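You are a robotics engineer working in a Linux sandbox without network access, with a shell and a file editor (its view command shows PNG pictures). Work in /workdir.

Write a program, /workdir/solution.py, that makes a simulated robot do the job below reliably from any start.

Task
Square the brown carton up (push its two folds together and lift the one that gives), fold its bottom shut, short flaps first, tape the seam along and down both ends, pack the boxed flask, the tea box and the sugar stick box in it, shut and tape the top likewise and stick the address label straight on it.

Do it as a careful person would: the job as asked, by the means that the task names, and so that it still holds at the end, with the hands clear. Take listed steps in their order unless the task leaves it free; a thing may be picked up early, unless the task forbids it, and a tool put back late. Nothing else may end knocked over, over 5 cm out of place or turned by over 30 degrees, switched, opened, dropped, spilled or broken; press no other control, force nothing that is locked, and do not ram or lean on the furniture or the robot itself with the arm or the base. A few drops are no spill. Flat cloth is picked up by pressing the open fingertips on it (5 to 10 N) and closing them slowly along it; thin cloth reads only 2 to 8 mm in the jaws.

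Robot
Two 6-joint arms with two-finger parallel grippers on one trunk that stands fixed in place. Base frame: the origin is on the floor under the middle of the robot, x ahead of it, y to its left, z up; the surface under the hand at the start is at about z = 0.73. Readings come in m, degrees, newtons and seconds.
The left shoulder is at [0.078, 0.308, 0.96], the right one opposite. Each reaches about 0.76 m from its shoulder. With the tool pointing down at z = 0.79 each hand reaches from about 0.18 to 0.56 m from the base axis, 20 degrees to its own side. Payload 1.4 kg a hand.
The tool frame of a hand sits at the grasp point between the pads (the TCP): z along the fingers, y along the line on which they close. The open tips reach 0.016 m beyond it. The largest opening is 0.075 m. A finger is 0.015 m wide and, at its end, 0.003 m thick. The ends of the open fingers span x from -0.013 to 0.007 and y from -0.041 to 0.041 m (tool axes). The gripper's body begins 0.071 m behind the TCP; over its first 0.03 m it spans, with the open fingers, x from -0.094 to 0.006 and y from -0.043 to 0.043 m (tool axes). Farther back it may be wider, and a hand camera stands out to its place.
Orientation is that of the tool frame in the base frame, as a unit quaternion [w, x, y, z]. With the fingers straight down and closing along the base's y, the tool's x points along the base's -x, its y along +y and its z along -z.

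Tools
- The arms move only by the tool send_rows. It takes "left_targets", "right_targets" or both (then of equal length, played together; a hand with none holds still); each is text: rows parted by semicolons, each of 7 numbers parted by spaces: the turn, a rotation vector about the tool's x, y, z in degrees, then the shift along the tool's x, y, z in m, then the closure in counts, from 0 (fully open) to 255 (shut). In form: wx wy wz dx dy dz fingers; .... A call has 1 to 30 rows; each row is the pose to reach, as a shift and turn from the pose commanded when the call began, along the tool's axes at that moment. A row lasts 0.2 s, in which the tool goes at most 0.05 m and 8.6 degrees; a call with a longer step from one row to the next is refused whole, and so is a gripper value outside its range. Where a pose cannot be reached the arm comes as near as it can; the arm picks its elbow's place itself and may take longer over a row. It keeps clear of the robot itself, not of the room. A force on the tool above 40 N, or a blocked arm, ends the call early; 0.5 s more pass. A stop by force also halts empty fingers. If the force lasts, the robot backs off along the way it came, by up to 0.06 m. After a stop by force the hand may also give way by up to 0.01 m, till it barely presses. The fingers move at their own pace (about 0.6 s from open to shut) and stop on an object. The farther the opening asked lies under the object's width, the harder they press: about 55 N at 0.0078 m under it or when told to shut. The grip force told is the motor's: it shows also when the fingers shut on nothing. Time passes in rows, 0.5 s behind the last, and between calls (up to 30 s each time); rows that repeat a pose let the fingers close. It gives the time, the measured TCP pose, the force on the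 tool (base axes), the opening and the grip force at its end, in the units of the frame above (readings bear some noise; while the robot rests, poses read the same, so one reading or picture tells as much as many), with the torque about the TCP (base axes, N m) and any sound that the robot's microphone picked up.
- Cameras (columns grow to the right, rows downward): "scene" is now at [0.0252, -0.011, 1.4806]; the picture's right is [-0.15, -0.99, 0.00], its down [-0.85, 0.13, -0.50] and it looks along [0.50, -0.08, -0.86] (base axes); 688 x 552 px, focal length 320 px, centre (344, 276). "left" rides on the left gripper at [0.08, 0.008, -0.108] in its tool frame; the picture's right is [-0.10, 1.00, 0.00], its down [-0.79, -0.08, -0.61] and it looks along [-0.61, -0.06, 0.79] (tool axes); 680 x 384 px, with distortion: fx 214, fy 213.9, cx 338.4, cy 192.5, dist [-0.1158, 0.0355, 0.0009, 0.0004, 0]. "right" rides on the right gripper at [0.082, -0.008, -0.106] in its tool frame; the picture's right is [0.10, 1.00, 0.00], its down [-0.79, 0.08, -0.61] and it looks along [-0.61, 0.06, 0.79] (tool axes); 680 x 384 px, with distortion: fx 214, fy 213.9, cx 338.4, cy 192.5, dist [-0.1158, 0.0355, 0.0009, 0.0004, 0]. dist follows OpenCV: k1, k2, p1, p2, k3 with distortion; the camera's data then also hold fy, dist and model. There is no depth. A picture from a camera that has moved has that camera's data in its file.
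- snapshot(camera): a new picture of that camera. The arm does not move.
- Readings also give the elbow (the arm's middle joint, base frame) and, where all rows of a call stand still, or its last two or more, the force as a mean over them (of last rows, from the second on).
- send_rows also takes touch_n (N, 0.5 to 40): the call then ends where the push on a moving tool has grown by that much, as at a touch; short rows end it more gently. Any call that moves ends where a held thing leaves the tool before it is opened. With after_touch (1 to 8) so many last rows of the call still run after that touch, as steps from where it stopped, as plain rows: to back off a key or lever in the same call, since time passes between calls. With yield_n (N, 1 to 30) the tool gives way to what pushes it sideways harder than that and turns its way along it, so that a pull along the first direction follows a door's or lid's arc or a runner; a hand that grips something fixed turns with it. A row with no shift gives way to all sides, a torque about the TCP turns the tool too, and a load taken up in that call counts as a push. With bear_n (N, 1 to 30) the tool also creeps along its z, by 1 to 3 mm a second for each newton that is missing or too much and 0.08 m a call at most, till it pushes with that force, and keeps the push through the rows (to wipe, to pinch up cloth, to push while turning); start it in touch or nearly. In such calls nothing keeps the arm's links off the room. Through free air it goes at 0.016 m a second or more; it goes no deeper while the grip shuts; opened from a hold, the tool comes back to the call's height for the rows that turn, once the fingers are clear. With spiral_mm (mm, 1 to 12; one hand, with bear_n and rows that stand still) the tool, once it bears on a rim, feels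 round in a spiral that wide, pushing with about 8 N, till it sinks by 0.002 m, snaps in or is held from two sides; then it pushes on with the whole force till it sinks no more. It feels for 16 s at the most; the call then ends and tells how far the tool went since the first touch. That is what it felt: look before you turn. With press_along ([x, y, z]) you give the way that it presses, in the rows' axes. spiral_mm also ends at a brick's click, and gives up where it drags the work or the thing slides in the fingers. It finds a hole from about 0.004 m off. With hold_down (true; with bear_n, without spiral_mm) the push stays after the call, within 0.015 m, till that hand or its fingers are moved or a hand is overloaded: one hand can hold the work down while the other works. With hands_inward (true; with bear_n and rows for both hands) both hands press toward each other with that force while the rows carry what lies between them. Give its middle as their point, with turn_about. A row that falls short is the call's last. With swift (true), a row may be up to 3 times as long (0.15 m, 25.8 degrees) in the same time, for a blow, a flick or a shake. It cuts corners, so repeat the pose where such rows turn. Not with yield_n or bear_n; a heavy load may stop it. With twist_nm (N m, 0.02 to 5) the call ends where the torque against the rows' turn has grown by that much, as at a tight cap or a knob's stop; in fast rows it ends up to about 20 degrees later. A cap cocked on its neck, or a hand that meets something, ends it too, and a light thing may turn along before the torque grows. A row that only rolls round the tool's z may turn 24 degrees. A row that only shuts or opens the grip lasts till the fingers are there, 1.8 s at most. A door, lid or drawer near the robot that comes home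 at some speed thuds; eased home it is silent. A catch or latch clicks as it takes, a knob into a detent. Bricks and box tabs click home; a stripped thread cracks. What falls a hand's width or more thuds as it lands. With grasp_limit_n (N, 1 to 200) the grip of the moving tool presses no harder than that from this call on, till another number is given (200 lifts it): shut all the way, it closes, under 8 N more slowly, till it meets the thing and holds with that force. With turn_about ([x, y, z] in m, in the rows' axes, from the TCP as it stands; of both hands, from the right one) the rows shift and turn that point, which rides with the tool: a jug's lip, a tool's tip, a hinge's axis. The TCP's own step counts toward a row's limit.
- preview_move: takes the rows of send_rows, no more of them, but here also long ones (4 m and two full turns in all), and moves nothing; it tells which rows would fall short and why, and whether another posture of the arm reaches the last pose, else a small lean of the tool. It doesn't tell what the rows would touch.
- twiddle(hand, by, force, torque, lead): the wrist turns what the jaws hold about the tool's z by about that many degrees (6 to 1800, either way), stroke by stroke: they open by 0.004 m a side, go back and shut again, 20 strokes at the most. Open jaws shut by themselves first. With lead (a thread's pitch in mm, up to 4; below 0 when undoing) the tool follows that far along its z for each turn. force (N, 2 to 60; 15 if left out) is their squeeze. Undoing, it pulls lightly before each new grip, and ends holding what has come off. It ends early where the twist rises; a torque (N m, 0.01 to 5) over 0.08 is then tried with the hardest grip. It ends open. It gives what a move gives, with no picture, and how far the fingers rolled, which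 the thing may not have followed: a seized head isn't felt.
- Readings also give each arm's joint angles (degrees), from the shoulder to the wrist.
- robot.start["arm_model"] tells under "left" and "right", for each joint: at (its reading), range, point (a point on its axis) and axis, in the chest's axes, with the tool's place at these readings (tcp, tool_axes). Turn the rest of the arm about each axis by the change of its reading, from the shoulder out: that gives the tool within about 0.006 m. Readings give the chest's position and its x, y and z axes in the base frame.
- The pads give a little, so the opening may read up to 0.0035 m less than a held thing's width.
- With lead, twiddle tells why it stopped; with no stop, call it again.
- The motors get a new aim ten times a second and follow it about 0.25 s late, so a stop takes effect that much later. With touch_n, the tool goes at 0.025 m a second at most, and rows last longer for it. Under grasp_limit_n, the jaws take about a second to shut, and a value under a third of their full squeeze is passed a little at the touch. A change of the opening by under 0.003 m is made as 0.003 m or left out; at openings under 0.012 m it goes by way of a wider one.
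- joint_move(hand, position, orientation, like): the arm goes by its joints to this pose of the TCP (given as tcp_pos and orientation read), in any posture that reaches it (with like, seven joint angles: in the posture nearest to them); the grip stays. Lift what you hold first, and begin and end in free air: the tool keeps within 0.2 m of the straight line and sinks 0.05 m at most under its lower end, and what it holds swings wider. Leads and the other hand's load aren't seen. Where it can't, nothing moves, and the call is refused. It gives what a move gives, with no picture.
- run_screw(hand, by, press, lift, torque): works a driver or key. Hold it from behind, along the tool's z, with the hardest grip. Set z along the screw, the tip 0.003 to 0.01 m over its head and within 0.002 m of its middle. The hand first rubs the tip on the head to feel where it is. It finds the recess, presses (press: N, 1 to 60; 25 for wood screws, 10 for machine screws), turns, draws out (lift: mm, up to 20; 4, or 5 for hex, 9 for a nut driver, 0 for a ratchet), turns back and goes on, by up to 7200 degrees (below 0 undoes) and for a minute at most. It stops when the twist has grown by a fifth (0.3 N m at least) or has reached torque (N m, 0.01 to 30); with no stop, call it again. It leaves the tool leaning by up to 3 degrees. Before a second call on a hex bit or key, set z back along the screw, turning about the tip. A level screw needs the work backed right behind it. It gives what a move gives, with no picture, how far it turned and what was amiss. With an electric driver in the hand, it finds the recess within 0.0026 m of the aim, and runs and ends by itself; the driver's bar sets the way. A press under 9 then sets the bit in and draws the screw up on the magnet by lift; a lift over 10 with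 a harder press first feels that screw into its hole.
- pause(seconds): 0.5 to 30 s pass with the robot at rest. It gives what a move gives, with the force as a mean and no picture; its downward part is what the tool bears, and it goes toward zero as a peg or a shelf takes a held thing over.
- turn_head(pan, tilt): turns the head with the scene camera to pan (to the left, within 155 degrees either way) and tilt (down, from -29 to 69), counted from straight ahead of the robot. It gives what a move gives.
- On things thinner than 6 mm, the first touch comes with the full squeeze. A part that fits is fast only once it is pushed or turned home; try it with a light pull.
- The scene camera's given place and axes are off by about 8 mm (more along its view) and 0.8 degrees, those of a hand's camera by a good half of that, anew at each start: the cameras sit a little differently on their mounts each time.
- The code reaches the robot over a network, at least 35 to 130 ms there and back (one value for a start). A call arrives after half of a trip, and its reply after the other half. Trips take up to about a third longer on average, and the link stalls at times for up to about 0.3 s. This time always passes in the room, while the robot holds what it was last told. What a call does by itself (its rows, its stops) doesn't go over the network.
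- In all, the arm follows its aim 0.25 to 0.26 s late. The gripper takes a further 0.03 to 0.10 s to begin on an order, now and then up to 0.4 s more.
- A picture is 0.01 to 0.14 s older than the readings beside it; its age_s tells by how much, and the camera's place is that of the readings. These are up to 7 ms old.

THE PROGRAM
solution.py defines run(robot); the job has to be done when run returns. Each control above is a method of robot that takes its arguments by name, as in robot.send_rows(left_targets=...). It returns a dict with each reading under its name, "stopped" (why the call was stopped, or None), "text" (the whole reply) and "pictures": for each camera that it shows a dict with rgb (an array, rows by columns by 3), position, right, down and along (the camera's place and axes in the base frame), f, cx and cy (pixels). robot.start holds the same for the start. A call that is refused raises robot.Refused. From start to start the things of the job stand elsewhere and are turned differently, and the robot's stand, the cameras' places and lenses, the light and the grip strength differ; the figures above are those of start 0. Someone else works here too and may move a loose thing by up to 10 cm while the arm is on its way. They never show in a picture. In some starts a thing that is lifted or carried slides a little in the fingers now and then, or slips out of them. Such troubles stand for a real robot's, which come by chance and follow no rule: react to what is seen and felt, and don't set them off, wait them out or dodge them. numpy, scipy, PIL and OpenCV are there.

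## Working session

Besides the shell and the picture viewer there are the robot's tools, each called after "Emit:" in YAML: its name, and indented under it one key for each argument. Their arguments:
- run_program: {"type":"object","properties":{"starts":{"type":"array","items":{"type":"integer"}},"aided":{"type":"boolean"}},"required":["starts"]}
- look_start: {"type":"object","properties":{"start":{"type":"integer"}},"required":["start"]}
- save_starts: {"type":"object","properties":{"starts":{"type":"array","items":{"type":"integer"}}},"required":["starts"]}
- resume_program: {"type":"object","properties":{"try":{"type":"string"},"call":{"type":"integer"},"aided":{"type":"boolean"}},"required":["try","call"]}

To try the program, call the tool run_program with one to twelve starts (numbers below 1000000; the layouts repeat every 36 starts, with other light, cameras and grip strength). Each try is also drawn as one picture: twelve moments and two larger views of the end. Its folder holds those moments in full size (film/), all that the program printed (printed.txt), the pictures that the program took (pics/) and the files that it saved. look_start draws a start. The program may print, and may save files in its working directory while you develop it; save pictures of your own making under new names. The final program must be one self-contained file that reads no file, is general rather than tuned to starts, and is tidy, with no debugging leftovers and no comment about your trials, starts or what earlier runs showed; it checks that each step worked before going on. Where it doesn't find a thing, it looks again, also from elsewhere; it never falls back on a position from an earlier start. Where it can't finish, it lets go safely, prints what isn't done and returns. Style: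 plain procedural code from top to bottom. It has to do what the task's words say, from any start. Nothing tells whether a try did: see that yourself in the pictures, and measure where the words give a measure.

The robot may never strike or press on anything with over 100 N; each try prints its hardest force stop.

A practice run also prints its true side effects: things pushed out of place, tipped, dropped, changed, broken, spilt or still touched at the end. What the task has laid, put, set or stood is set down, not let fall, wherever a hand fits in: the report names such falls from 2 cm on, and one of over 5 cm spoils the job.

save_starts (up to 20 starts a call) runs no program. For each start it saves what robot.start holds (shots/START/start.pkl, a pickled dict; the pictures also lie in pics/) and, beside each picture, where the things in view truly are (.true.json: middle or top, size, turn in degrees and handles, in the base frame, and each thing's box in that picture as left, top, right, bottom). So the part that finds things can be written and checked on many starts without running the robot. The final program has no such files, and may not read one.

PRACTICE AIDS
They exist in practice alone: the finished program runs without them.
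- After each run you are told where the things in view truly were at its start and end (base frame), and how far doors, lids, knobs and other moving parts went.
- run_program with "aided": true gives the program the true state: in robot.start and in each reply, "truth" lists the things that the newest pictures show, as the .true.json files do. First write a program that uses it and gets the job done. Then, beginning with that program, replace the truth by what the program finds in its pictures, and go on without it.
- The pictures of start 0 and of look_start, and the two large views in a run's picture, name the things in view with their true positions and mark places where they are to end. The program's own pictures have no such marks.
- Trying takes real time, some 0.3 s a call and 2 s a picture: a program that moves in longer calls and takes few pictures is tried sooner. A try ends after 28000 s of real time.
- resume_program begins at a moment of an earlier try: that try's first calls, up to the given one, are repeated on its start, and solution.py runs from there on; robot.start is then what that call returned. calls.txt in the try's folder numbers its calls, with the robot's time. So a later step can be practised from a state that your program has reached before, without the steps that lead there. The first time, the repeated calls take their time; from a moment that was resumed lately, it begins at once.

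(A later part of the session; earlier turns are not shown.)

```bash
cd /workdir; cat src/3_things.py src/6_pack.py src/7_label.py; cat dev/overlay.py | head -150
```

```text
# ---------------------------------------------------------------- moving loose things

# A grasp is a thing's name with the TCP's place and the tool's axes in the thing's own frame.
WEIGHT = {"flask": 2.5, "tea": 0.7, "sugar": 1.0, "gun": 3.8}
GUN_BALLS = np.array([[0.033, 0.0075, 0.029, 0.06], [0.1, -0.035, 0.029, 0.036], [0.135, -0.045, 0.029, 0.03],
                      [-0.09, -0.018, 0.029, 0.02], [-0.135, -0.018, 0.029, 0.02]])
HANDLE = np.array([-0.052, -0.018, 0.026])
FOR_TAPING = ("gun", HANDLE, tool(180, 105))


def box_grasp(name, pitch, ahead):
    return name, np.array([ahead, 0, THINGS[name][2][2] - 0.004]), tool(0, pitch)


def holding(grasp, origin, axes, width=0.0, borne=1.0, push=(0, 0, 0), at=(0, 0, 0)):
    """The way that puts a grasped thing's frame at `origin`, bears part of its weight and pushes at its point `at`."""
    name, spot, grip = grasp
    weight, balance = borne * WEIGHT[name] * Z, np.array([0.02 * (name == "gun"), 0, 0.025])
    twist = np.cross(axes @ (balance - spot), weight) + np.cross(axes @ (at - spot), push)
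    return way(origin + axes @ spot, axes @ grip, width, weight + push, twist=twist)


def over(grasp, place, rise, width=0.0, borne=0.0):
    return holding(grasp, place[0] + rise * Z, turn(Z, place[1]), width, borne)


def cover(grasp, size=None):
    """Balls, in the tool's axes, that cover a grasped thing."""
    name, spot, grip = grasp
    balls = GUN_BALLS
    if name in BOXES:
        length, width, height = size
        balls = np.array([[x, 0, height / 2, 0.65 * width] for x in np.linspace(-0.5, 0.5, 4) * (length - width)])
    return [np.c_[(balls[:, :3] - spot) @ grip, balls[:, 3]]]


def grasp_ease(hand, grasp, place, things):
    return ease(hand, [over(grasp, place, rise, WIDE) for rise in (0, 0.075)], things)


def pick_up(hand, grasp, yaw):
    """Takes a thing, whose yaw is counted as `yaw`, and lifts it a little."""
    name = grasp[0]
    place = THINGS[name] = (THINGS[name][0], yaw, THINGS[name][2])
    travel(hand, over(grasp, place, 0.06, WIDE))
    if find(name, look(hand)) and apart(place, THINGS[name]) < (0.022 if name == "gun" else 0.015):
        place = blend(place, (THINGS[name][0], yaw + wrap(THINGS[name][1] - yaw, 180)), 0 if name == "gun" else 0.6)
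    else:
        rest(hand)
        survey(name)
        check(apart(place, THINGS[name]) < 0.012, "the %s was moved" % name)
        travel(hand, over(grasp, place, 0.06, WIDE))
    move(hand, over(grasp, place, 0.04, WIDE), speed=0.1)
    trim(hand)
    move(hand, over(grasp, place, 0, WIDE), speed=0.08)
    check(lag(hand)[2] < 0.01, "the fingers don't get down beside the " + name)
    move(hand, over(grasp, place, 0), grasp_limit_n=200 if name == "gun" else 14)
    check(opening(hand) > 0.015, "the %s isn't in the jaws" % name)
    length, width, height = THINGS.pop(name)[2]
    if name in BOXES and abs(opening(hand) + 0.001 - height) < abs(opening(hand) + 0.001 - width):
        width, height = height, width
    ARMS[hand].update(held=cover(grasp, (length, width, height)), grasp=grasp, source=(*place[:2], (length, width, height)))
    move(hand, over(grasp, place, 0.01, borne=1), over(grasp, place, 0.075, borne=1), speed=0.08)
    glance()


def vacant(place, size):
    return all(gap((*place[:2], size), THINGS[name]) > 0.003 for name in BOXES if name in THINGS)


def put_down(hand, place):
    grasp = ARMS[hand]["grasp"]
    travel(hand, over(grasp, place, 0.075, borne=1))
    glance()
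    check(vacant(place, ARMS[hand]["source"][2]), "something lies where the %s is to go" % grasp[0])
    trim(hand)
    move(hand, over(grasp, place, 0.015, borne=1), speed=0.08)
    if lag(hand)[2] > 0.012:
        move(hand, over(grasp, place, 0.075, borne=1), speed=0.08)
        raise Trouble("the %s doesn't get down to the table" % grasp[0])
    move(hand, over(grasp, place, 0, borne=1), over(grasp, place, -0.004), speed=0.05)
    width = min(opening(hand) + 0.025, WIDE)
    ARMS[hand]["held"] = []
    THINGS[grasp[0]] = (*place[:2], ARMS[hand]["source"][2])
    move(hand, over(grasp, place, 0, width))
    move(hand, over(grasp, place, 0.07, width), speed=0.1)


def put_back(hand):
    """Sets down what a hand holds where it came from, or on the nearest free spot."""
    centre, yaw, size = ARMS[hand]["source"]
    spots = [(centre + distance * heading(angle), yaw) for distance in (0, 0.03, 0.06, 0.09, 0.12) for angle in range(0, 360, 45)]
    free = [spot for spot in spots if vacant(spot, size) and grasp_ease(hand, ARMS[hand]["grasp"], spot, obstacles()) > 0]
    put_down(hand, (free + spots)[0])


def let_go(hand):
    """Sets down what a hand holds, or opens it, and draws it back."""
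    untrim(hand)
    if ARMS[hand]["held"] and opening(hand) > 0.015:
        put_back(hand)
    else:
        (p, R), width = pose(hand), min(opening(hand) + 0.015, WIDE)
        ARMS[hand]["held"] = []
        move(hand, *[way(p, R, width)] * 3, way(p - 0.06 * R[:, 2] + 0.02 * Z, R, width), speed=0.08)


def gun_grasp(start, goal, things):
    """How well the gun can be moved from its handle's end, from where the wrist can turn it far, and the best grasp for that."""
    grasps = [("gun", HANDLE, tool(0, pitch)) for pitch in (65, 75, 55, 85, 45, 38)]
    return max(((min(grasp_ease("right", grasp, place, things) for place in (start, goal)), grasp) for grasp in grasps), key=lambda found: found[0])


def shift_gun(goal):
    pick_up("right", gun_grasp(THINGS["gun"], goal, obstacles("gun"))[1], THINGS["gun"][1])
    put_down("right", goal)


def dragging(place, top, rise=0.0, push=(0, 0, 0)):
    R, tip = tool(place[1], 80), on_table(*place[0][:2]) + (top + rise) * Z
    return way(tip - R @ TIP, R, WIDE, push, tip)


def drag(start, goal, top, press):
    """Slides the carton over the table with the open fingertips pressed on its top."""
    travel("right", dragging(start, top, 0.05))
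    confirm_carton()
    move("right", dragging(start, top, 0.015), speed=0.08)
    trim("right")
    shift, goal = (goal[0] - start[0]) * [1, 1, 0], blend(start, goal, 1 + min(0.4, 0.02 / apart(start, goal)))
    pull = 0.45 * press * shift / max(np.linalg.norm(shift), 0.02)
    move("right", dragging(start, top), dragging(start, top, 0, -press * Z), speed=0.05)
    move("right", *[dragging(blend(start, goal, part), top, 0, pull - press * Z) for part in (0, 0.25, 0.5, 0.75, 1)], speed=0.06, spin=20)
    move("right", dragging(goal, top, 0, -press * Z), dragging(goal, top), dragging(goal, top, 0.06), speed=0.08)


def slide_to(goal):
    """Slides the shut carton to a place, unless it is near enough, and returns how it then stands."""
    box = find_carton(SHUT)
    for _ in range(3):
        if apart(box, goal) > 0.02:
            drag(box, goal, RIM[STATE["form"]] + 0.004, 8)
            note_carton(STATE["form"], goal, SHUT)
            rest("right")
            box = find_carton(SHUT)
    return box


# ---------------------------------------------------------------- packing

# The boxes lie side by side along the seam. For each: where it is grasped, its middle along the carton, where it comes
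# down and where it ends across the carton, and the tilt that keeps the hand off the wall.
LANES = {"flask": (0.015, 0.02, 0.035, 0.054, 22), "tea": (0.035, 0.003, -0.015, 0.005, 14), "sugar": (0.01, 0.05, -0.05, -0.054, -20)}


def packing_grasp(name):
    return box_grasp(name, 55, LANES[name][0])


def packing_yaw(name, things):
    """How well the left hand can take a box for packing, and the box's yaw counted from the end that suits."""
    centre, yaw, _ = things[name]
    others = [thing for other, thing in things.items() if other != name]
    return max((grasp_ease("left", packing_grasp(name), (centre, turned), others), turned) for turned in (wrap(yaw), wrap(yaw + 180)))


def in_carton(grasp, size, place, along, across, rise, tilt, width=0.0, borne=1.0):
    """A box whose middle is over this place in the carton, and its lowest edge `rise` over the floor."""
    axes = turn(Z, place[1] - 90) @ turn(X, tilt)
    low = size[1] / 2 * sin(abs(tilt)) + size[2] / 2 * cos(tilt)
    middle = on_table(*place[0][:2]) + turn(Z, place[1]) @ [across, -along, 0.0075 + low + rise]
    return holding(grasp, middle - axes[:, 2] * size[2] / 2, axes, width, borne)


def packing_ease(place, things):
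    ways = []
    for name, (ahead, along, _, across, tilt) in LANES.items():
        size = BOXES[name][0]
        grasp = (name, np.array([ahead, 0, size[2]]), tool(0, 55))
        ways += [in_carton(grasp, size, place, along, 0, 0.21, 0), in_carton(grasp, size, place, along, across, 0, tilt)]
    return ease("left", ways, things)


def pack(name):
    prepare(name)
    if name in DONE:
        return
    grasp, (_, along, first, last, tilt) = packing_grasp(name), LANES[name]
    pick_up("left", grasp, packing_yaw(name, THINGS)[1])
    place, size = find_carton(), ARMS["left"]["source"][2]

    def at(*stage):
        return in_carton(grasp, size, place, along, *stage)

    travel("left", at(0, 0.225, 0))
    confirm_carton()
    move("left", at(0, 0.2, 0), speed=0.06)
    trim("left")
    try:
        move("left", at(0, 0.13, 0), at(first / 2, 0.09, tilt / 2), at(first, 0.06, tilt), speed=0.08)
        move("left", at(first, 0.008, tilt), at(last, 0.005, tilt), speed=0.05)
        last -= 0.003 * np.sign(tilt)
        move("left", at(last, -0.004, tilt, 0, 0), speed=0.04)
        check(lag("left")[2] < 0.032, "the %s doesn't get down into the carton" % name)
        width = opening("left") + 0.007
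        ARMS["left"]["held"] = []
        move("left", *[at(last, 0, tilt, width, 0)] * 3, at(last - 0.04 * sin(tilt), 0.04, tilt, width, 0), speed=0.05)
    finally:
        width = 0.0 if ARMS["left"]["held"] else 0.04
        if width:
            DONE.add(name)
        move("left", at(0, 0.1, 0, width, 0), at(0, 0.22, 0, width, 0), speed=0.12)
    rest("left")


# ---------------------------------------------------------------- the label

def pinching(tip, yaw, pitch, width=0.0):
    R = tool(yaw, pitch, 90)
    return way(tip - R @ [-0.003, 0, 0.016], R, width)


def at_feeder(label, inward, up=0.0, width=0.0):
    """The left hand's fingertips this far in from the label's free end."""
    centre, yaw = label[:2]
    return pinching(centre + (inward - 0.083) * heading(yaw) + (0.075 + up) * Z, yaw, 23, width)


def on_lid(box, along, up):
    """A point over the middle line of the far long flap."""
    return box[0] + turn(Z, box[1]) @ [0.043, along, 0.004 + up]


def laying(box, along, up, pitch, width=0.0):
    return pinching(on_lid(box, along, up), box[1] - 90, pitch, width)


def dabbing(box, along, up, down=0.0, width=0.0):
    R = tool(box[1], 58)
    return way(on_lid(box, along, up) - R @ [-0.013, 0, 0.016], R, width, -down * Z, on_lid(box, along, up))


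def labelling_ease(place, things):
    box, feeder = on_rim("upright", place), THINGS["feeder"]
    pulls = [at_feeder(feeder, 0.015, 0, 0.04), at_feeder(feeder, -0.04, 0, 0.04), at_feeder(feeder, -0.095, 0.08)]
    return min(ease("left", pulls, [carton_at("upright", place, SHUT)]), ease("left", [laying(box, 0.03, 0.065, 12), laying(box, 0.041, 0.006, 26)], things),
               ease("right", [dabbing(box, -0.13, 0.06), dabbing(box, 0.05, 0, 6), dragging(place, 0.109, 0.05)], things))


def find_label(view, guess, z):
    """The middle and the yaw of a label that lies at the height z, and how well it is seen."""
    light = cv2.morphologyEx(view["colour"][..., 2], cv2.MORPH_CLOSE, np.ones((3, 3)))
    near = outline(view, posed([block((0, 0, z), (0.2, 0.16, 0))], *guess[0][:2], guess[1])) > 0
    paper = np.where(near & (distance(view, NEUTRAL) < 0.15), np.clip(3 * light + 0.3, -1, 1), -1)
    evidence = without_print(np.where(view["hidden"], np.nan, paper), 1)
    x, match = locate(view, lambda x: posed([block((0, 0, z), (0.114, 0.076, 0))], *x), evidence, [(*guess[0][:2], guess[1])], (0.015, 0.015, 10))
    return (on_table(*x[:2]), x[2]), match


def take_label():
    centre, yaw, _ = THINGS["feeder"]
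    (centre, yaw), match = find_label(look(), (centre - 0.026 * heading(yaw), yaw), 0.075)
    check(match > 0.5, "the label isn't seen on the feeder")
    feeder = (centre + 0.026 * heading(yaw), yaw)
    travel("left", at_feeder(feeder, -0.04, 0, 0.04))
    move("left", at_feeder(feeder, -0.02, 0, 0.04), speed=0.08)
    trim("left")
    move("left", at_feeder(feeder, 0.015, 0, 0.04), speed=0.05)
    move("left", at_feeder(feeder, 0.015), grasp_limit_n=20)
    move("left", *[at_feeder(feeder, *stage) for stage in ((-0.005, 0.005), (-0.035, 0.015), (-0.065, 0.04), (-0.095, 0.08))], speed=0.05)
    ARMS["left"]["held"] = [np.array([[0, 0.015, 0.05, 0.04], [0, 0.03, 0.1, 0.04]])]


def stick_label():
    prepare("feeder")
    box = slide_to(PLAN["label"])
    take_label()
    travel("left", laying(box, 0.03, 0.1, 12))
    travel("right", dabbing(box, -0.13, 0.06))
    move("left", laying(box, 0.03, 0.065, 12), speed=0.06)
    trim("left")
    move("left", *[laying(box, *stage) for stage in ((0.03, 0.047, 12), (0.036, 0.03, 14), (0.04, 0.015, 20), (0.041, 0.006, 26))], speed=0.04)
    move("right", dabbing(box, -0.03, 0.04), dabbing(box, -0.03, 0.01), speed=0.1)
    move("right", dabbing(box, -0.03, 0, 6), speed=0.05)
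    ARMS["left"]["held"] = []
    move("left", *[laying(box, 0.041, 0.012, 28, 0.014)] * 2, laying(box, 0.08, 0.014, 28, 0.014), speed=0.04)
    move("left", laying(box, 0.16, 0.06, 28, 0.014), speed=0.1)
    move("right", dabbing(box, -0.03, 0.015), speed=0.06)
    for along in (0, 0.03, -0.025):
        move("right", *[dabbing(box, along, up, down, 0.05) for up, down in ((0.015, 0), (0, 0), (0, 7), (0, 0), (0.015, 0))], speed=0.06)
    move("right", dabbing(box, -0.025, 0.07, 0, 0.05), speed=0.1)
    rest(*HANDS)
    box = find_carton(SHUT)
    label, match = find_label(look(), (on_lid(box, 0, 0), box[1] - 90), 0.109)
    check(match > 0.5 and abs(wrap(label[1] - box[1] - 90, 180)) < 10, "the label isn't seen straight on the carton")
    DONE.add("label")




# ================================================================ debug overlay
import sys, os, pickle, time, traceback, base64, zlib
DBG = {"calls": 0, "truth": {}, "told": {}, "ang": "", "n": 0}
LOGF = open("log.txt", "w")
os.makedirs("dbg", exist_ok=True)
NAMES = {"boxed flask": "flask", "tea box": "tea", "sugar stick box": "sugar", "red tape gun": "gun", "label feeder": "feeder", "address label": "label",
         "brown carton": "C", "brown carton inside": "in"}


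def log(*words):
    LOGF.write(("%d %.0fs " % (DBG["calls"], STATE["last"]["time_s"] if "last" in STATE else 0)) + " ".join(str(w) for w in words).replace(", ", ",") + "\n")
    LOGF.flush()


def mm(v):
    return (np.asarray(v) * 1000).round().astype(int).tolist()


class Spy:
    def __init__(s, robot):
        s.robot, s.start, s.Refused = robot, robot.start, robot.Refused
        s.note(robot.start)

    def note(s, r):
        for t in r.get("truth", []) or []:
            DBG["truth"][NAMES.get(t["name"], t["name"].replace("brown carton ", ""))] = dict(t, call=DBG["calls"])

    def __getattr__(s, name):
        def call(**k):
            DBG["calls"] += 1
            r = getattr(s.robot, name)(**k)
            s.note(r)
            for key in r:
                if "out of reach" in key:
                    log("SHORT", where(), key[:5], r[key][:110])
            if r.get("heard"):
                DBG["heard"] = DBG.get("heard", "") + " " + str(r["heard"])
            if name == "snapshot":
                DBG["pic"] = r["pictures"][k["camera"]]
                if KEEP:
                    cv2.imwrite("dbg/%03d_%s_%s.jpg" % (DBG["calls"], k["camera"], DBG.get("tag") or where().split(":")[0]), np.asarray(DBG["pic"]["rgb"])[:, :, ::-1], [1, 92])
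            return r
        return call


def where():
    f = sys._getframe(1)
    while f.f_code.co_name in ("move", "both", "travel", "rest", "roll", "follow", "call", "look", "logged", "snap", "survey", "find_carton", "find", "check", "accept_carton", "glance", "__getattr__") and f.f_back:
        f = f.f_back
    return "%s:%d" % (f.f_code.co_name, f.f_lineno)


def changes():
    s, T = "", DBG["truth"]
    for n, t in T.items():
        if "now" in t or t["call"] != DBG["calls"] or (n == "C" and "in" in T and T["in"]["call"] == DBG["calls"] and STATE["form"] in RIM):
            continue
        v = np.r_[np.array(t.get("centre", t.get("top"))) * 1000, t.get("yaw", 0), t.get("tilt", 0)]
        if n == "in" and STATE["form"] not in RIM:
            continue
        if n in DBG["told"] and np.abs(v - DBG["told"][n]).max() > 3.5:
            s += " %s=%s" % (n, v.round().astype(int).tolist())
        if n not in DBG["told"] or np.abs(v - DBG["told"][n]).max() > 3.5:
            DBG["told"][n] = v
    for n, t in sorted(T.items()):
        if "now" in t and n not in ("back wall", "right wall") and t["call"] == DBG["calls"]:
            k = ("k" if "back" in n else n[0]) + n.split()[1][0]
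            if abs(t["now"] - DBG["told"].get(k, 0)) > 2.5:
                DBG["told"][k] = t["now"]
                s += " %s=%d" % (k, t["now"])
    return s


def snap(camera="scene", tag=None):
    DBG["tag"] = tag
    STATE["robot"].snapshot(camera=camera)
    DBG["tag"] = None


_follow = follow


def follow(paths, **k):
    at, trouble = where(), None
    if sys._getframe(2).f_code.co_name == "travel":
        at += "T"
    try:
        _follow(paths, **k)
    except Trouble as e:
        trouble = e
    s = at
    for h in HANDS:
        if h in paths or ARMS[h]["way"][3].any():
            s += " |%s%s e%s r%.0f F%s o%.1f" % (h[0].upper(), mm(pose(h)[0]) if h in paths else "", mm(lag(h)), skew(h), np.round(STATE["last"][h + "_wrist_force"]).astype(int).tolist(), 1000 * opening(h))
    log(s, "|" + changes(), DBG.pop("heard", ""), "STOP %s" % trouble if trouble else "")
    if trouble or at.split(":")[0] in SNAP:
        snap("scene", at.replace(":", "_"))
    if trouble:
        raise trouble


_look = look


def look(camera="scene"):
    state = pickle.dumps(({k: dict(v, pictures=None) if k == "last" else v for k, v in STATE.items() if k != "robot"}, ARMS, THINGS, PLAN, DONE))
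    view = _look(camera)
    picture = dict(DBG["pic"], rgb=cv2.imencode(".png", np.asarray(DBG["pic"]["rgb"]))[1])
    pickle.dump((camera, picture, state, {n: t for n, t in DBG["truth"].items() if t["call"] == DBG["calls"]}), open("dbg/look_%03d.pkl" % DBG["calls"], "wb"))
    return view


_find = find


def find(name, view):
    seen = _find(name, view)
    t, s = DBG["truth"].get(name), ""
    if seen:
        s = "%s %.0f" % (mm(THINGS[name][0][:2]), THINGS[name][1])
    if seen and t and t["call"] == DBG["calls"]:
        s += " err %s %.0f" % (mm(THINGS[name][0][:2] - t["centre"][:2]), wrap(THINGS[name][1] - t["yaw"] - 90 * (name in ("feeder", "leaflet")), 180))
    old = DBG.get("f" + name)
    DBG["f" + name] = THINGS.get(name) if seen else None
    if not seen or old is None or apart(old, THINGS[name]) > 0.008 or sys._getframe(1).f_code.co_name == "pick_up":
        DBG["finds"] = DBG.get("finds", "") + " [%s %.2f %s]" % (name, seen, s)
    if sys._getframe(1).f_code.co_name not in ("survey", "<listcomp>"):
        log("  find", DBG.pop("finds", ""))
    return seen


_survey = survey


def survey(*needed):
    try:
        return _survey(*needed)
    finally:
        log("  survey", DBG.pop("finds", ""), changes())


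_accept_carton, _match_carton, _bare_length, _find_label = accept_carton, match_carton, bare_length, find_label


def match_carton(view, form, folds, wide):
    found = _match_carton(view, form, folds, wide)
    if wide:
        DBG["wide"] = DBG.get("wide", "") + " %s:%.2f" % (form, found[0])
```

```bash
cd /workdir; cat dev/lg.py; ls; ls tries 2>/dev/null | tail -20
```

```text
#!/usr/bin/env python3
"""lg.py RUN [from [to]] [all] : short view of a log"""
import sys,glob,re
a=sys.argv[1:]; full="all" in a; a=[x for x in a if x!="all"]
for d in sorted(glob.glob("/workdir/runs/%s"%(a[0]+"*"*("_" not in a[0])))):
    lo,hi=(int(a[1]) if len(a)>1 else 0),(int(a[2]) if len(a)>2 else 9999); print("##",d.split("/")[-1])
    for l in open(d+"/log.txt"):
        m=re.match(r"(\d+) \d+s (.*)",l)
        if not m: print(l.rstrip()[:200]); continue
        n,t=int(m[1]),m[2].rstrip(" |")
        if not lo<=n<=hi or t.strip()=="survey": continue
        if len(a)<2 and not re.search(r"TROUBLE|STOP|SHORT|BARE|LABEL|=====|END|Traceback",t): continue
        if not full:
            if re.match(r"(take_looks|let_go|pick_up|put_down|get_bearings)",t) and "STOP" not in t and not re.search(r"\| (?!(tea|sugar|flask|gun)=\S+$)\S",t): continue
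            if re.match(r"\S+\dT ",t) and not re.search(r"\| +\S",t): continue
            t=re.sub(r"([LR])\[[^]]*\]",r"\1",t); t=re.sub(r" F\[[^]]*\]","",t)
        print(n,re.sub(" +"," ",t)[:260])
__pycache__
dev
pics
runs
shots
solution.py
src
start0
v
```

```bash
cd /workdir; sed -n 150,260p dev/overlay.py
```

```text
        DBG["wide"] = DBG.get("wide", "") + " %s:%.2f" % (form, found[0])
    return found


def accept_carton(match, form, x):
    try:
        return _accept_carton(match, form, x)
    finally:
        t, s = DBG["truth"].get("in"), ""
        if t and t["call"] == DBG["calls"] and form in RIM:
            s = "err %s %.0f" % (mm(x[:2] - t["top"][:2]), wrap(x[2] - t["yaw"] - 90, 180))
        log("  carton", where(), form, "%.2f" % match, mm(x[:2]), "%.0f" % x[2], "sh%.0f" % x[3], s, DBG.pop("wide", ""), changes())


def bare_length(*a):
    length = _bare_length(*a)
    log("  BARE", mm(length))
    return length


def find_label(*a):
    label, match = _find_label(*a)
    t = DBG["truth"].get("label")
    log("  LABEL %.2f" % match, mm(label[0][:2]), "%.0f" % label[1], "true %s %.0f" % (mm(t["centre"]), t["yaw"]) if t else "")
    return label, match


_make_plan = make_plan


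def make_plan(*a):
    STATE["scores"], t = {}, time.time()
    zones = _make_plan(*a)
    log("  plan", *["%s=%s%d(%.1f)" % (n, mm(p[0][:2]), p[1], STATE["scores"][n]) for n, p in PLAN.items() if n in STATE["scores"] and DBG.get("p" + n) is not p and not DBG.update({"p" + n: p})], "%.1fs" % (time.time() - t))
    return zones


_calibrate_arm = calibrate_arm


def calibrate_arm(hand, *a):
    try:
        _calibrate_arm(hand, *a)
    finally:
        log("  calib", hand, ARMS[hand]["offset"].round(1).tolist(), mm(ARMS[hand]["shift"]), mm(STATE["mount"][hand]))


_check = check


def check(worked, complaint):
    if not worked:
        log("TROUBLE", where(), complaint)
        snap("scene", "trouble")
    _check(worked, complaint)


class Done(Exception):
    pass


def checkpoint(name, extra=None):
    state = {k: v for k, v in STATE.items() if k not in ("robot", "last")}
    pickle.dump((state, ARMS, THINGS, PLAN, DONE), open("dbg/ck_%d.pkl" % DBG["calls"], "wb"))
    log("=====", name, "real %.0fs" % (time.time() - T0))


def logged(number, name, step):
    def logged():
        if number > UNTIL:
            raise Done()
        checkpoint("%d %s" % (number, name), number)
        step()
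    return logged


ATTEMPTS = TRIES
STEPS = [(name, logged(number, name, step), done) for number, (name, step, done) in enumerate(STEPS)]
_run, _begin, T0 = run, begin, time.time()


def begin(robot):
    _begin(robot)
    if RESUME:
        state, arms, things, plan, done = pickle.loads(zlib.decompress(base64.b64decode(RESUME[1])))
        DBG["calls"] = RESUME[0]
        THINGS.clear()
        STATE.update(state), [ARMS[h].update(arms[h]) for h in HANDS], THINGS.update(things), PLAN.update(plan)
        DONE.update(done)


def run(robot):
    try:
        if "experiment" in globals():
            robot = Spy(robot)
            begin(robot)
            experiment(robot)
        else:
            _run(Spy(robot))
    except Done:
        pass
    except Exception:
        log("Traceback", [(f.name, f.lineno) for f in traceback.extract_tb(sys.exc_info()[2])], repr(sys.exc_info()[1]))
        print(traceback.format_exc()[-100:])
    log("END real %.0fs" % (time.time() - T0))
```

```bash
cd /workdir; python3 dev/lg.py 099; grep -n "run_strip\|mount_edge\|start_strip" runs/099_start22/log.txt | cut -c1-230 | tail -45
```

```text
## 099_start10
0 ===== 0 find the things real 0s
30 ===== 1 square the carton real 49s
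84 TROUBLE confirm_carton:790 the carton was moved
88 ===== 3 shut and tape the bottom real 182s
125 TROUBLE square_by_short_flaps:1318 the left hand doesn't get there
126 TROUBLE command:209 the left arm doesn't reach
127 let_go:1006 |L e[17,-76,-6] r17 o60.0 | STOP the left arm doesn't reach
130 TROUBLE recognise_carton:820 the carton isn't seen
132 TROUBLE recognise_carton:820 the carton isn't seen
133 END real 263s
## 099_start19
0 ===== 0 find the things real 0s
30 ===== 1 square the carton real 47s
56 TROUBLE put_down:976 something lies where the flask is to go
65 ===== 1 square the carton real 126s
135 ===== 2 stand it bottom up real 272s
147 ===== 3 shut and tape the bottom real 305s
263  BARE 0
265  BARE 0
266 ===== 4 lay it on its end real 637s
280 ===== 5 stand it upright real 671s
292 ===== 6 pack the flask real 696s
311 ===== 7 pack the tea real 733s
330 ===== 8 pack the sugar real 771s
349 ===== 9 shut and tape the top real 810s
452  BARE 0
454  BARE 0
455 ===== 10 put the gun back real 1146s
471 ===== 11 stick the label on real 1171s
483  LABEL 0.93 [581,-9] 19 true [581,-9,805] -71
505  LABEL 0.96 [470,-267] -25 true [472,-268,835] -115
505 END real 1264s
## 099_start22
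0 ===== 0 find the things real 0s
30 ===== 1 square the carton real 50s
99 ===== 2 stand it bottom up real 220s
111 ===== 3 shut and tape the bottom real 249s
228  BARE 20
230  BARE 0
231 TROUBLE shut_and_tape:1592 the tape has a gap
233 ===== 3 shut and tape the bottom real 575s
294  BARE 0
296  BARE 0
297 ===== 4 lay it on its end real 738s
312 ===== 5 stand it upright real 767s
324 ===== 6 pack the flask real 797s
335 pick_up:964 |L e[0,0,0] r0 o42.3 | flask=[346,300,757,95,0] STOP stopped in row 6 (left hand): the held thing left the tool; the commanded pose is now the measured one
340 ===== 6 pack the flask real 823s
362 ===== 7 pack the tea real 866s
381 ===== 8 pack the sugar real 906s
400 ===== 9 shut and tape the top real 942s
504  BARE 20
506  BARE 0
507 TROUBLE shut_and_tape:1592 the tape has a gap
509 ===== 9 shut and tape the top real 1283s
570  BARE 22
572  BARE 0
573 TROUBLE shut_and_tape:1592 the tape has a gap
575 ===== 9 shut and tape the top real 1506s
635  BARE 22
637  BARE 0
638 ===== 10 put the gun back real 1713s
654 ===== 11 stick the label on real 1734s
658  LABEL 0.94 [611,208] -13 true [614,207,805] -104
680  LABEL 0.91 [484,-115] -29 true [488,-116,835] -119
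680 END real 1801s
## 099_start4
0 ===== 0 find the things real 0s
30 ===== 1 square the carton real 45s
35 TROUBLE pick_up:952 the sugar was moved
37 ===== 1 square the carton real 82s
118 ===== 2 stand it bottom up real 236s
130 ===== 3 shut and tape the bottom real 274s
246  BARE 12
248  BARE 0
249 TROUBLE shut_and_tape:1592 the tape has a gap
251 ===== 3 shut and tape the bottom real 592s
313  BARE 0
315  BARE 0
316 ===== 4 lay it on its end real 768s
323 SHORT lay_on_end:1227 right row 2 (row 2: the arm would meet the robot's body; short by 0.003 m and 0.0 degrees)
324 SHORT lay_on_end:1227 right row 1 (row 1: the arm would meet the robot's body; short by 0.014 m and 0.0 degrees)
332 ===== 4 lay it on its end real 803s
338 TROUBLE confirm_carton:790 the carton was moved
344 ===== 4 lay it on its end real 827s
351 TROUBLE confirm_carton:790 the carton was moved
356 END real 849s
## 099_start5
0 ===== 0 find the things real 0s
30 ===== 1 square the carton real 51s
37 pick_up:964 |L e[0,0,0] r0 o30.1 | sugar=[507,27,747,-8,0] STOP stopped in row 6 (left hand): the held thing left the tool; the commanded pose is now the measured one
42 ===== 1 square the carton real 90s
108 ===== 2 stand it bottom up real 209s
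121 ===== 3 shut and tape the bottom real 240s
235  BARE 0
237  BARE 0
238 ===== 4 lay it on its end real 555s
252 ===== 5 stand it upright real 581s
264 ===== 6 pack the flask real 606s
284 ===== 7 pack the tea real 642s
303 ===== 8 pack the sugar real 678s
310 TROUBLE pick_up:959 the sugar isn't in the jaws
314 ===== 8 pack the sugar real 692s
333 ===== 9 shut and tape the top real 728s
435  BARE 40
437  BARE 0
438 TROUBLE shut_and_tape:1592 the tape has a gap
440 ===== 9 shut and tape the top real 1062s
501  BARE 38
503  BARE 0
504 TROUBLE shut_and_tape:1592 the tape has a gap
506 ===== 9 shut and tape the top real 1245s
568  BARE 38
570  BARE 0
571 TROUBLE shut_and_tape:1592 the tape has a gap
572 END real 1468s
## 099_start7
0 ===== 0 find the things real 0s
30 ===== 1 square the carton real 49s
82 ===== 2 stand it bottom up real 185s
94 ===== 3 shut and tape the bottom real 214s
209  BARE 0
211  BARE 0
212 ===== 4 lay it on its end real 541s
226 ===== 5 stand it upright real 568s
238 ===== 6 pack the flask real 593s
261 ===== 7 pack the tea real 633s
280 ===== 8 pack the sugar real 670s
299 ===== 9 shut and tape the top real 706s
358 start_strip:1478 |L e[0,0,0] r0 o44.8 |R e[-3,-5,-26] r4 o21.8 | C=[389,-228,782,143,90] gun=[593,-280,896,170,88] kt=53 ft=65 rip STOP stopped in row 1 (left hand): the arm was blocked (hand on something outside); the commanded pose is now the measured one
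360 start_strip:1488 |L e[0,0,0] r0 o44.8 |R e[-3,-10,-42] r7 o21.8 | gun=[591,-286,880,-175,85] ft=74 snap STOP stopped in row 4 (left hand): the arm was blocked (hand on something outside); the commanded pose is now the measured one
371 TROUBLE stand_back:1928 the left hand doesn't get there
374 SHORT let_go:1006 left row 8 (row 8: joint 4 at its end (1 is at the shoulder); short by 0.007 m and 0.0 degrees)
377 ===== 9 shut and tape the top real 944s
383 TROUBLE fold_long_flaps:1361 the right hand doesn't get there
389 ===== 9 shut and tape the top real 963s
395 TROUBLE fold_long_flaps:1361 the right hand doesn't get there
400 END real 980s
575:549 1048s run_strip:1521 |R[285,-41,1013] e[-3,-1,-4] r2 F[0,1,-1] o21.8 | gun=[320,-67,986,-21,94]  rip 
576:550 1051s run_strip:1522 |L[482,-111,858] e[-1,1,4] r1 F[1,-1,1] o0.0 |R e[-3,0,-4] r2 F[0,0,3] o21.8 |  
577:551 1053s run_strip:1523 |L[480,-105,849] e[-2,7,4] r1 F[-3,4,16] o0.0 |R e[-3,0,-4] r2 F[1,-1,1] o21.8 |  
578:552 1054s run_strip:1526 |L e[-2,7,5] r1 F[-3,1,16] o0.0 |R[258,-37,978] e[-13,-3,-31] r7 F[0,-3,-4] o21.8 | gun=[291,-63,950,-26,88]  
579:553 1056s run_strip:1528 |L e[-2,7,5] r1 F[-2,1,17] o0.0 |R[260,-20,976] e[6,-9,2] r3 F[-6,2,-2] o21.8 | gun=[293,-45,953,-24,93]  rip 
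580:554 1057s run_strip:1529 |L e[-2,7,5] r1 F[-2,2,17] o0.0 |R[263,-25,995] e[10,-12,4] r5 F[-2,2,-5] o21.8 | gun=[296,-50,974,-25,93]  
581:555 1060s run_strip:1530 |L e[-2,7,5] r1 F[-3,1,16] o0.0 |R[280,-28,980] e[27,-16,42] r14 F[-1,0,5] o21.8 | gun=[316,-57,966,-26,98]  rip 
582:556 1063s run_strip:1531 |L e[-3,5,5] r2 F[-1,1,17] o0.0 |R[327,-54,1019] e[23,-7,51] r15 F[-8,1,-2] o21.8 | gun=[358,-75,989,-14,102]  
583:557 1065s run_strip:1532 |L e[-3,5,5] r2 F[-3,2,17] o0.0 |R[273,-54,999] e[0,-1,1] r0 F[0,0,-8] o21.8 | gun=[298,-76,960,-20,94]  
584:558 1067s run_strip:1533 |L e[-3,5,5] r2 F[-2,1,17] o0.0 |R[304,-64,1078] e[-2,-1,4] r1 F[-2,0,-7] o21.8 | gun=[322,-83,1034,-14,94]  
585:559 1071s run_strip:1535 |L[441,34,905] e[0,-1,-3] r1 F[2,-2,-1] o0.0 |R e[-2,-1,3] r1 F[-1,0,-6] o21.8 |  
615:591 1129s start_strip:1474T |L e[-5,5,-6] r2 F[-2,1,15] o44.0 |R[638,-247,989] e[-2,-1,-4] r1 F[0,-1,-3] o21.8 | gun=[660,-243,942,69,99]  
616:592 1130s start_strip:1475 |L e[-5,5,-6] r2 F[-1,2,15] o44.0 |R[627,-240,966] e[-1,-2,-6] r1 F[8,-3,-4] o21.8 | gun=[648,-236,918,69,99]  
617:593 1131s start_strip:1478 |L[372,-96,849] e[-3,3,-6] r1 F[0,-1,12] o44.0 |R e[-1,-2,-7] r1 F[3,0,-4] o21.8 |  
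618:594 1134s start_strip:1479 |L e[-3,3,-6] r1 F[0,0,14] o44.0 |R[611,-229,974] e[1,-1,2] r1 F[4,-3,-5] o21.8 | gun=[637,-229,929,54,100]  
619:595 1135s start_strip:1481 |L e[-2,2,-6] r1 F[-1,1,14] o44.0 |R[607,-227,1010] e[1,0,2] r1 F[4,-2,-5] o21.8 | gun=[633,-226,965,44,100]  
620:596 1137s mount_edge:1498 |L e[-2,2,-6] r1 F[0,1,14] o44.0 |R[570,-199,1031] e[-26,22,2] r11 F[6,0,-3] o21.8 | gun=[588,-190,983,91,100]  
621:597 1139s mount_edge:1503 |L e[-2,2,-6] r1 F[-1,1,13] o44.0 |R[523,-186,1036] e[-6,2,-11] r4 F[3,0,1] o21.8 | gun=[547,-183,992,36,99]  
622:598 1140s run_strip:1512 |L e[-2,2,-6] r1 F[-1,1,14] o44.0 |R[527,-185,1036] e[-9,2,-11] r4 F[-3,2,-1] o21.8 | gun=[551,-183,992,35,99]  
623:599 1140s run_strip:1512 |L e[-2,2,-6] r1 F[-1,0,13] o44.0 |R[535,-185,1036] e[-9,2,-11] r4 F[-4,0,-1] o21.8 | gun=[558,-183,992,36,99]  
624:600 1141s run_strip:1512 |L e[-2,2,-6] r1 F[-1,1,13] o44.0 |R[541,-185,1036] e[-9,3,-11] r4 F[-5,0,-1] o21.8 | gun=[565,-184,992,35,99]  
625:601 1142s run_strip:1512 |L e[-2,2,-6] r1 F[-1,0,14] o44.0 |R[546,-187,1036] e[-9,3,-11] r4 F[-4,1,-1] o21.8 | gun=[569,-184,992,34,98]  
626:602 1143s run_strip:1512 |L e[-2,2,-6] r1 F[-1,1,14] o44.0 |R[551,-189,1036] e[-9,5,-11] r4 F[-3,0,-2] o21.8 | gun=[574,-185,992,35,99]  
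627:603 1144s run_strip:1512 |L e[-1,2,-6] r1 F[-2,0,14] o44.0 |R[556,-192,1036] e[-9,5,-11] r4 F[-3,0,-1] o21.8 | gun=[579,-188,992,36,99]  
628:604 1144s run_strip:1512 |L e[-1,2,-6] r1 F[0,2,14] o44.0 |R[561,-196,1036] e[-9,5,-11] r4 F[-3,1,-1] o21.8 | gun=[584,-192,992,36,99]  
629:605 1145s run_strip:1512 |L e[-1,2,-6] r1 F[-1,0,14] o44.0 |R[567,-198,1036] e[-8,5,-11] r4 F[-3,0,0] o21.8 | gun=[590,-194,992,36,99]  
630:606 1146s run_strip:1512 |L e[-1,2,-6] r1 F[-1,0,14] o44.0 |R[571,-202,1036] e[-9,6,-11] r4 F[-2,1,-1] o21.8 | gun=[594,-197,992,36,99]  
631:607 1147s run_strip:1512 |L e[-1,3,-6] r1 F[-1,0,14] o44.0 |R[577,-205,1036] e[-8,5,-11] r4 F[-5,2,-1] o21.8 | gun=[600,-200,992,36,99]  
632:608 1148s run_strip:1512 |L e[-1,3,-6] r1 F[0,1,14] o44.0 |R[582,-208,1036] e[-8,5,-11] r4 F[-6,1,-2] o21.8 | gun=[605,-203,992,37,99]  
633:609 1148s run_strip:1512 |L e[-1,3,-6] r1 F[0,0,14] o44.0 |R[586,-210,1036] e[-9,6,-11] r4 F[-2,1,-1] o21.8 | gun=[610,-206,992,37,99]  
634:610 1151s run_strip:1516 |L e[-1,3,-6] r1 F[-1,0,14] o44.0 |R[515,-172,1037] e[-8,3,-10] r4 F[3,-2,1] o21.8 | gun=[539,-171,992,35,99]  
635:611 1153s run_strip:1517 |L e[-1,3,-6] r1 F[0,0,13] o44.0 |R[476,-150,1037] e[-7,2,-10] r4 F[2,-2,3] o21.8 | gun=[501,-150,993,23,98]  
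636:612 1157s run_strip:1519 |L[440,34,903] e[-2,-1,-5] r1 F[1,-1,0] o0.0 |R e[-7,1,-10] r4 F[1,-1,1] o21.8 |  
637:613 1159s run_strip:1521 |R[411,-112,1037] e[-7,2,-7] r4 F[2,1,1] o21.8 | gun=[443,-115,997,0,98]  
638:614 1161s run_strip:1521 |R[344,-74,1028] e[-5,1,-5] r3 F[2,0,2] o21.8 | gun=[383,-81,995,-10,98]  
639:615 1163s run_strip:1521 |R[274,-42,998] e[-13,0,-19] r6 F[1,0,-2] o21.8 | gun=[315,-51,967,-16,94]  
640:616 1166s run_strip:1522 |L[485,-110,859] e[3,2,5] r1 F[0,-1,1] o0.0 |R e[-19,-7,-46] r11 F[1,1,-3] o21.8 | gun=[307,-61,937,-23,89]  
641:617 1168s run_strip:1523 |L[479,-106,849] e[-3,6,4] r1 F[-2,2,17] o0.0 |R e[-19,-8,-46] r11 F[1,0,-3] o21.8 |  
642:618 1170s run_strip:1528 |L e[-3,6,4] r1 F[-1,1,16] o0.0 |R[255,-23,975] e[4,-8,1] r3 F[-5,2,-5] o21.8 | gun=[301,-35,946,-19,95]  
643:619 1171s run_strip:1529 |L e[-3,6,4] r1 F[-1,1,17] o0.0 |R[256,-23,984] e[4,-8,-7] r3 F[-4,4,-4] o21.8 | gun=[301,-35,955,-20,94]  
644:620 1174s run_strip:1530 |L e[-3,6,4] r1 F[-1,1,18] o0.0 |R[255,-23,935] e[3,-8,-4] r3 F[-3,3,-6] o21.8 | gun=[302,-34,906,-20,94]  
645:621 1177s run_strip:1531 |L e[-3,6,4] r1 F[-1,1,17] o0.0 |R[308,-42,979] e[1,1,11] r4 F[-5,4,-7] o21.8 | gun=[344,-46,936,-7,99]  
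646:622 1179s run_strip:1532 |L e[-3,6,4] r1 F[-1,1,17] o0.0 |R[277,-44,996] e[-2,-1,-2] r0 F[0,-2,-7] o21.8 | gun=[314,-52,950,-11,97]  
647:623 1181s run_strip:1533 |L e[-3,6,4] r1 F[-2,1,18] o0.0 |R[306,-57,1075] e[-3,0,0] r1 F[-1,-1,-3] o21.8 | gun=[335,-62,1024,0,98]  
648:624 1185s run_strip:1535 |L[438,32,907] e[-3,-4,-2] r1 F[4,-3,0] o0.0 |R e[-3,0,0] r1 F[0,-2,-4] o21.8 |  
```

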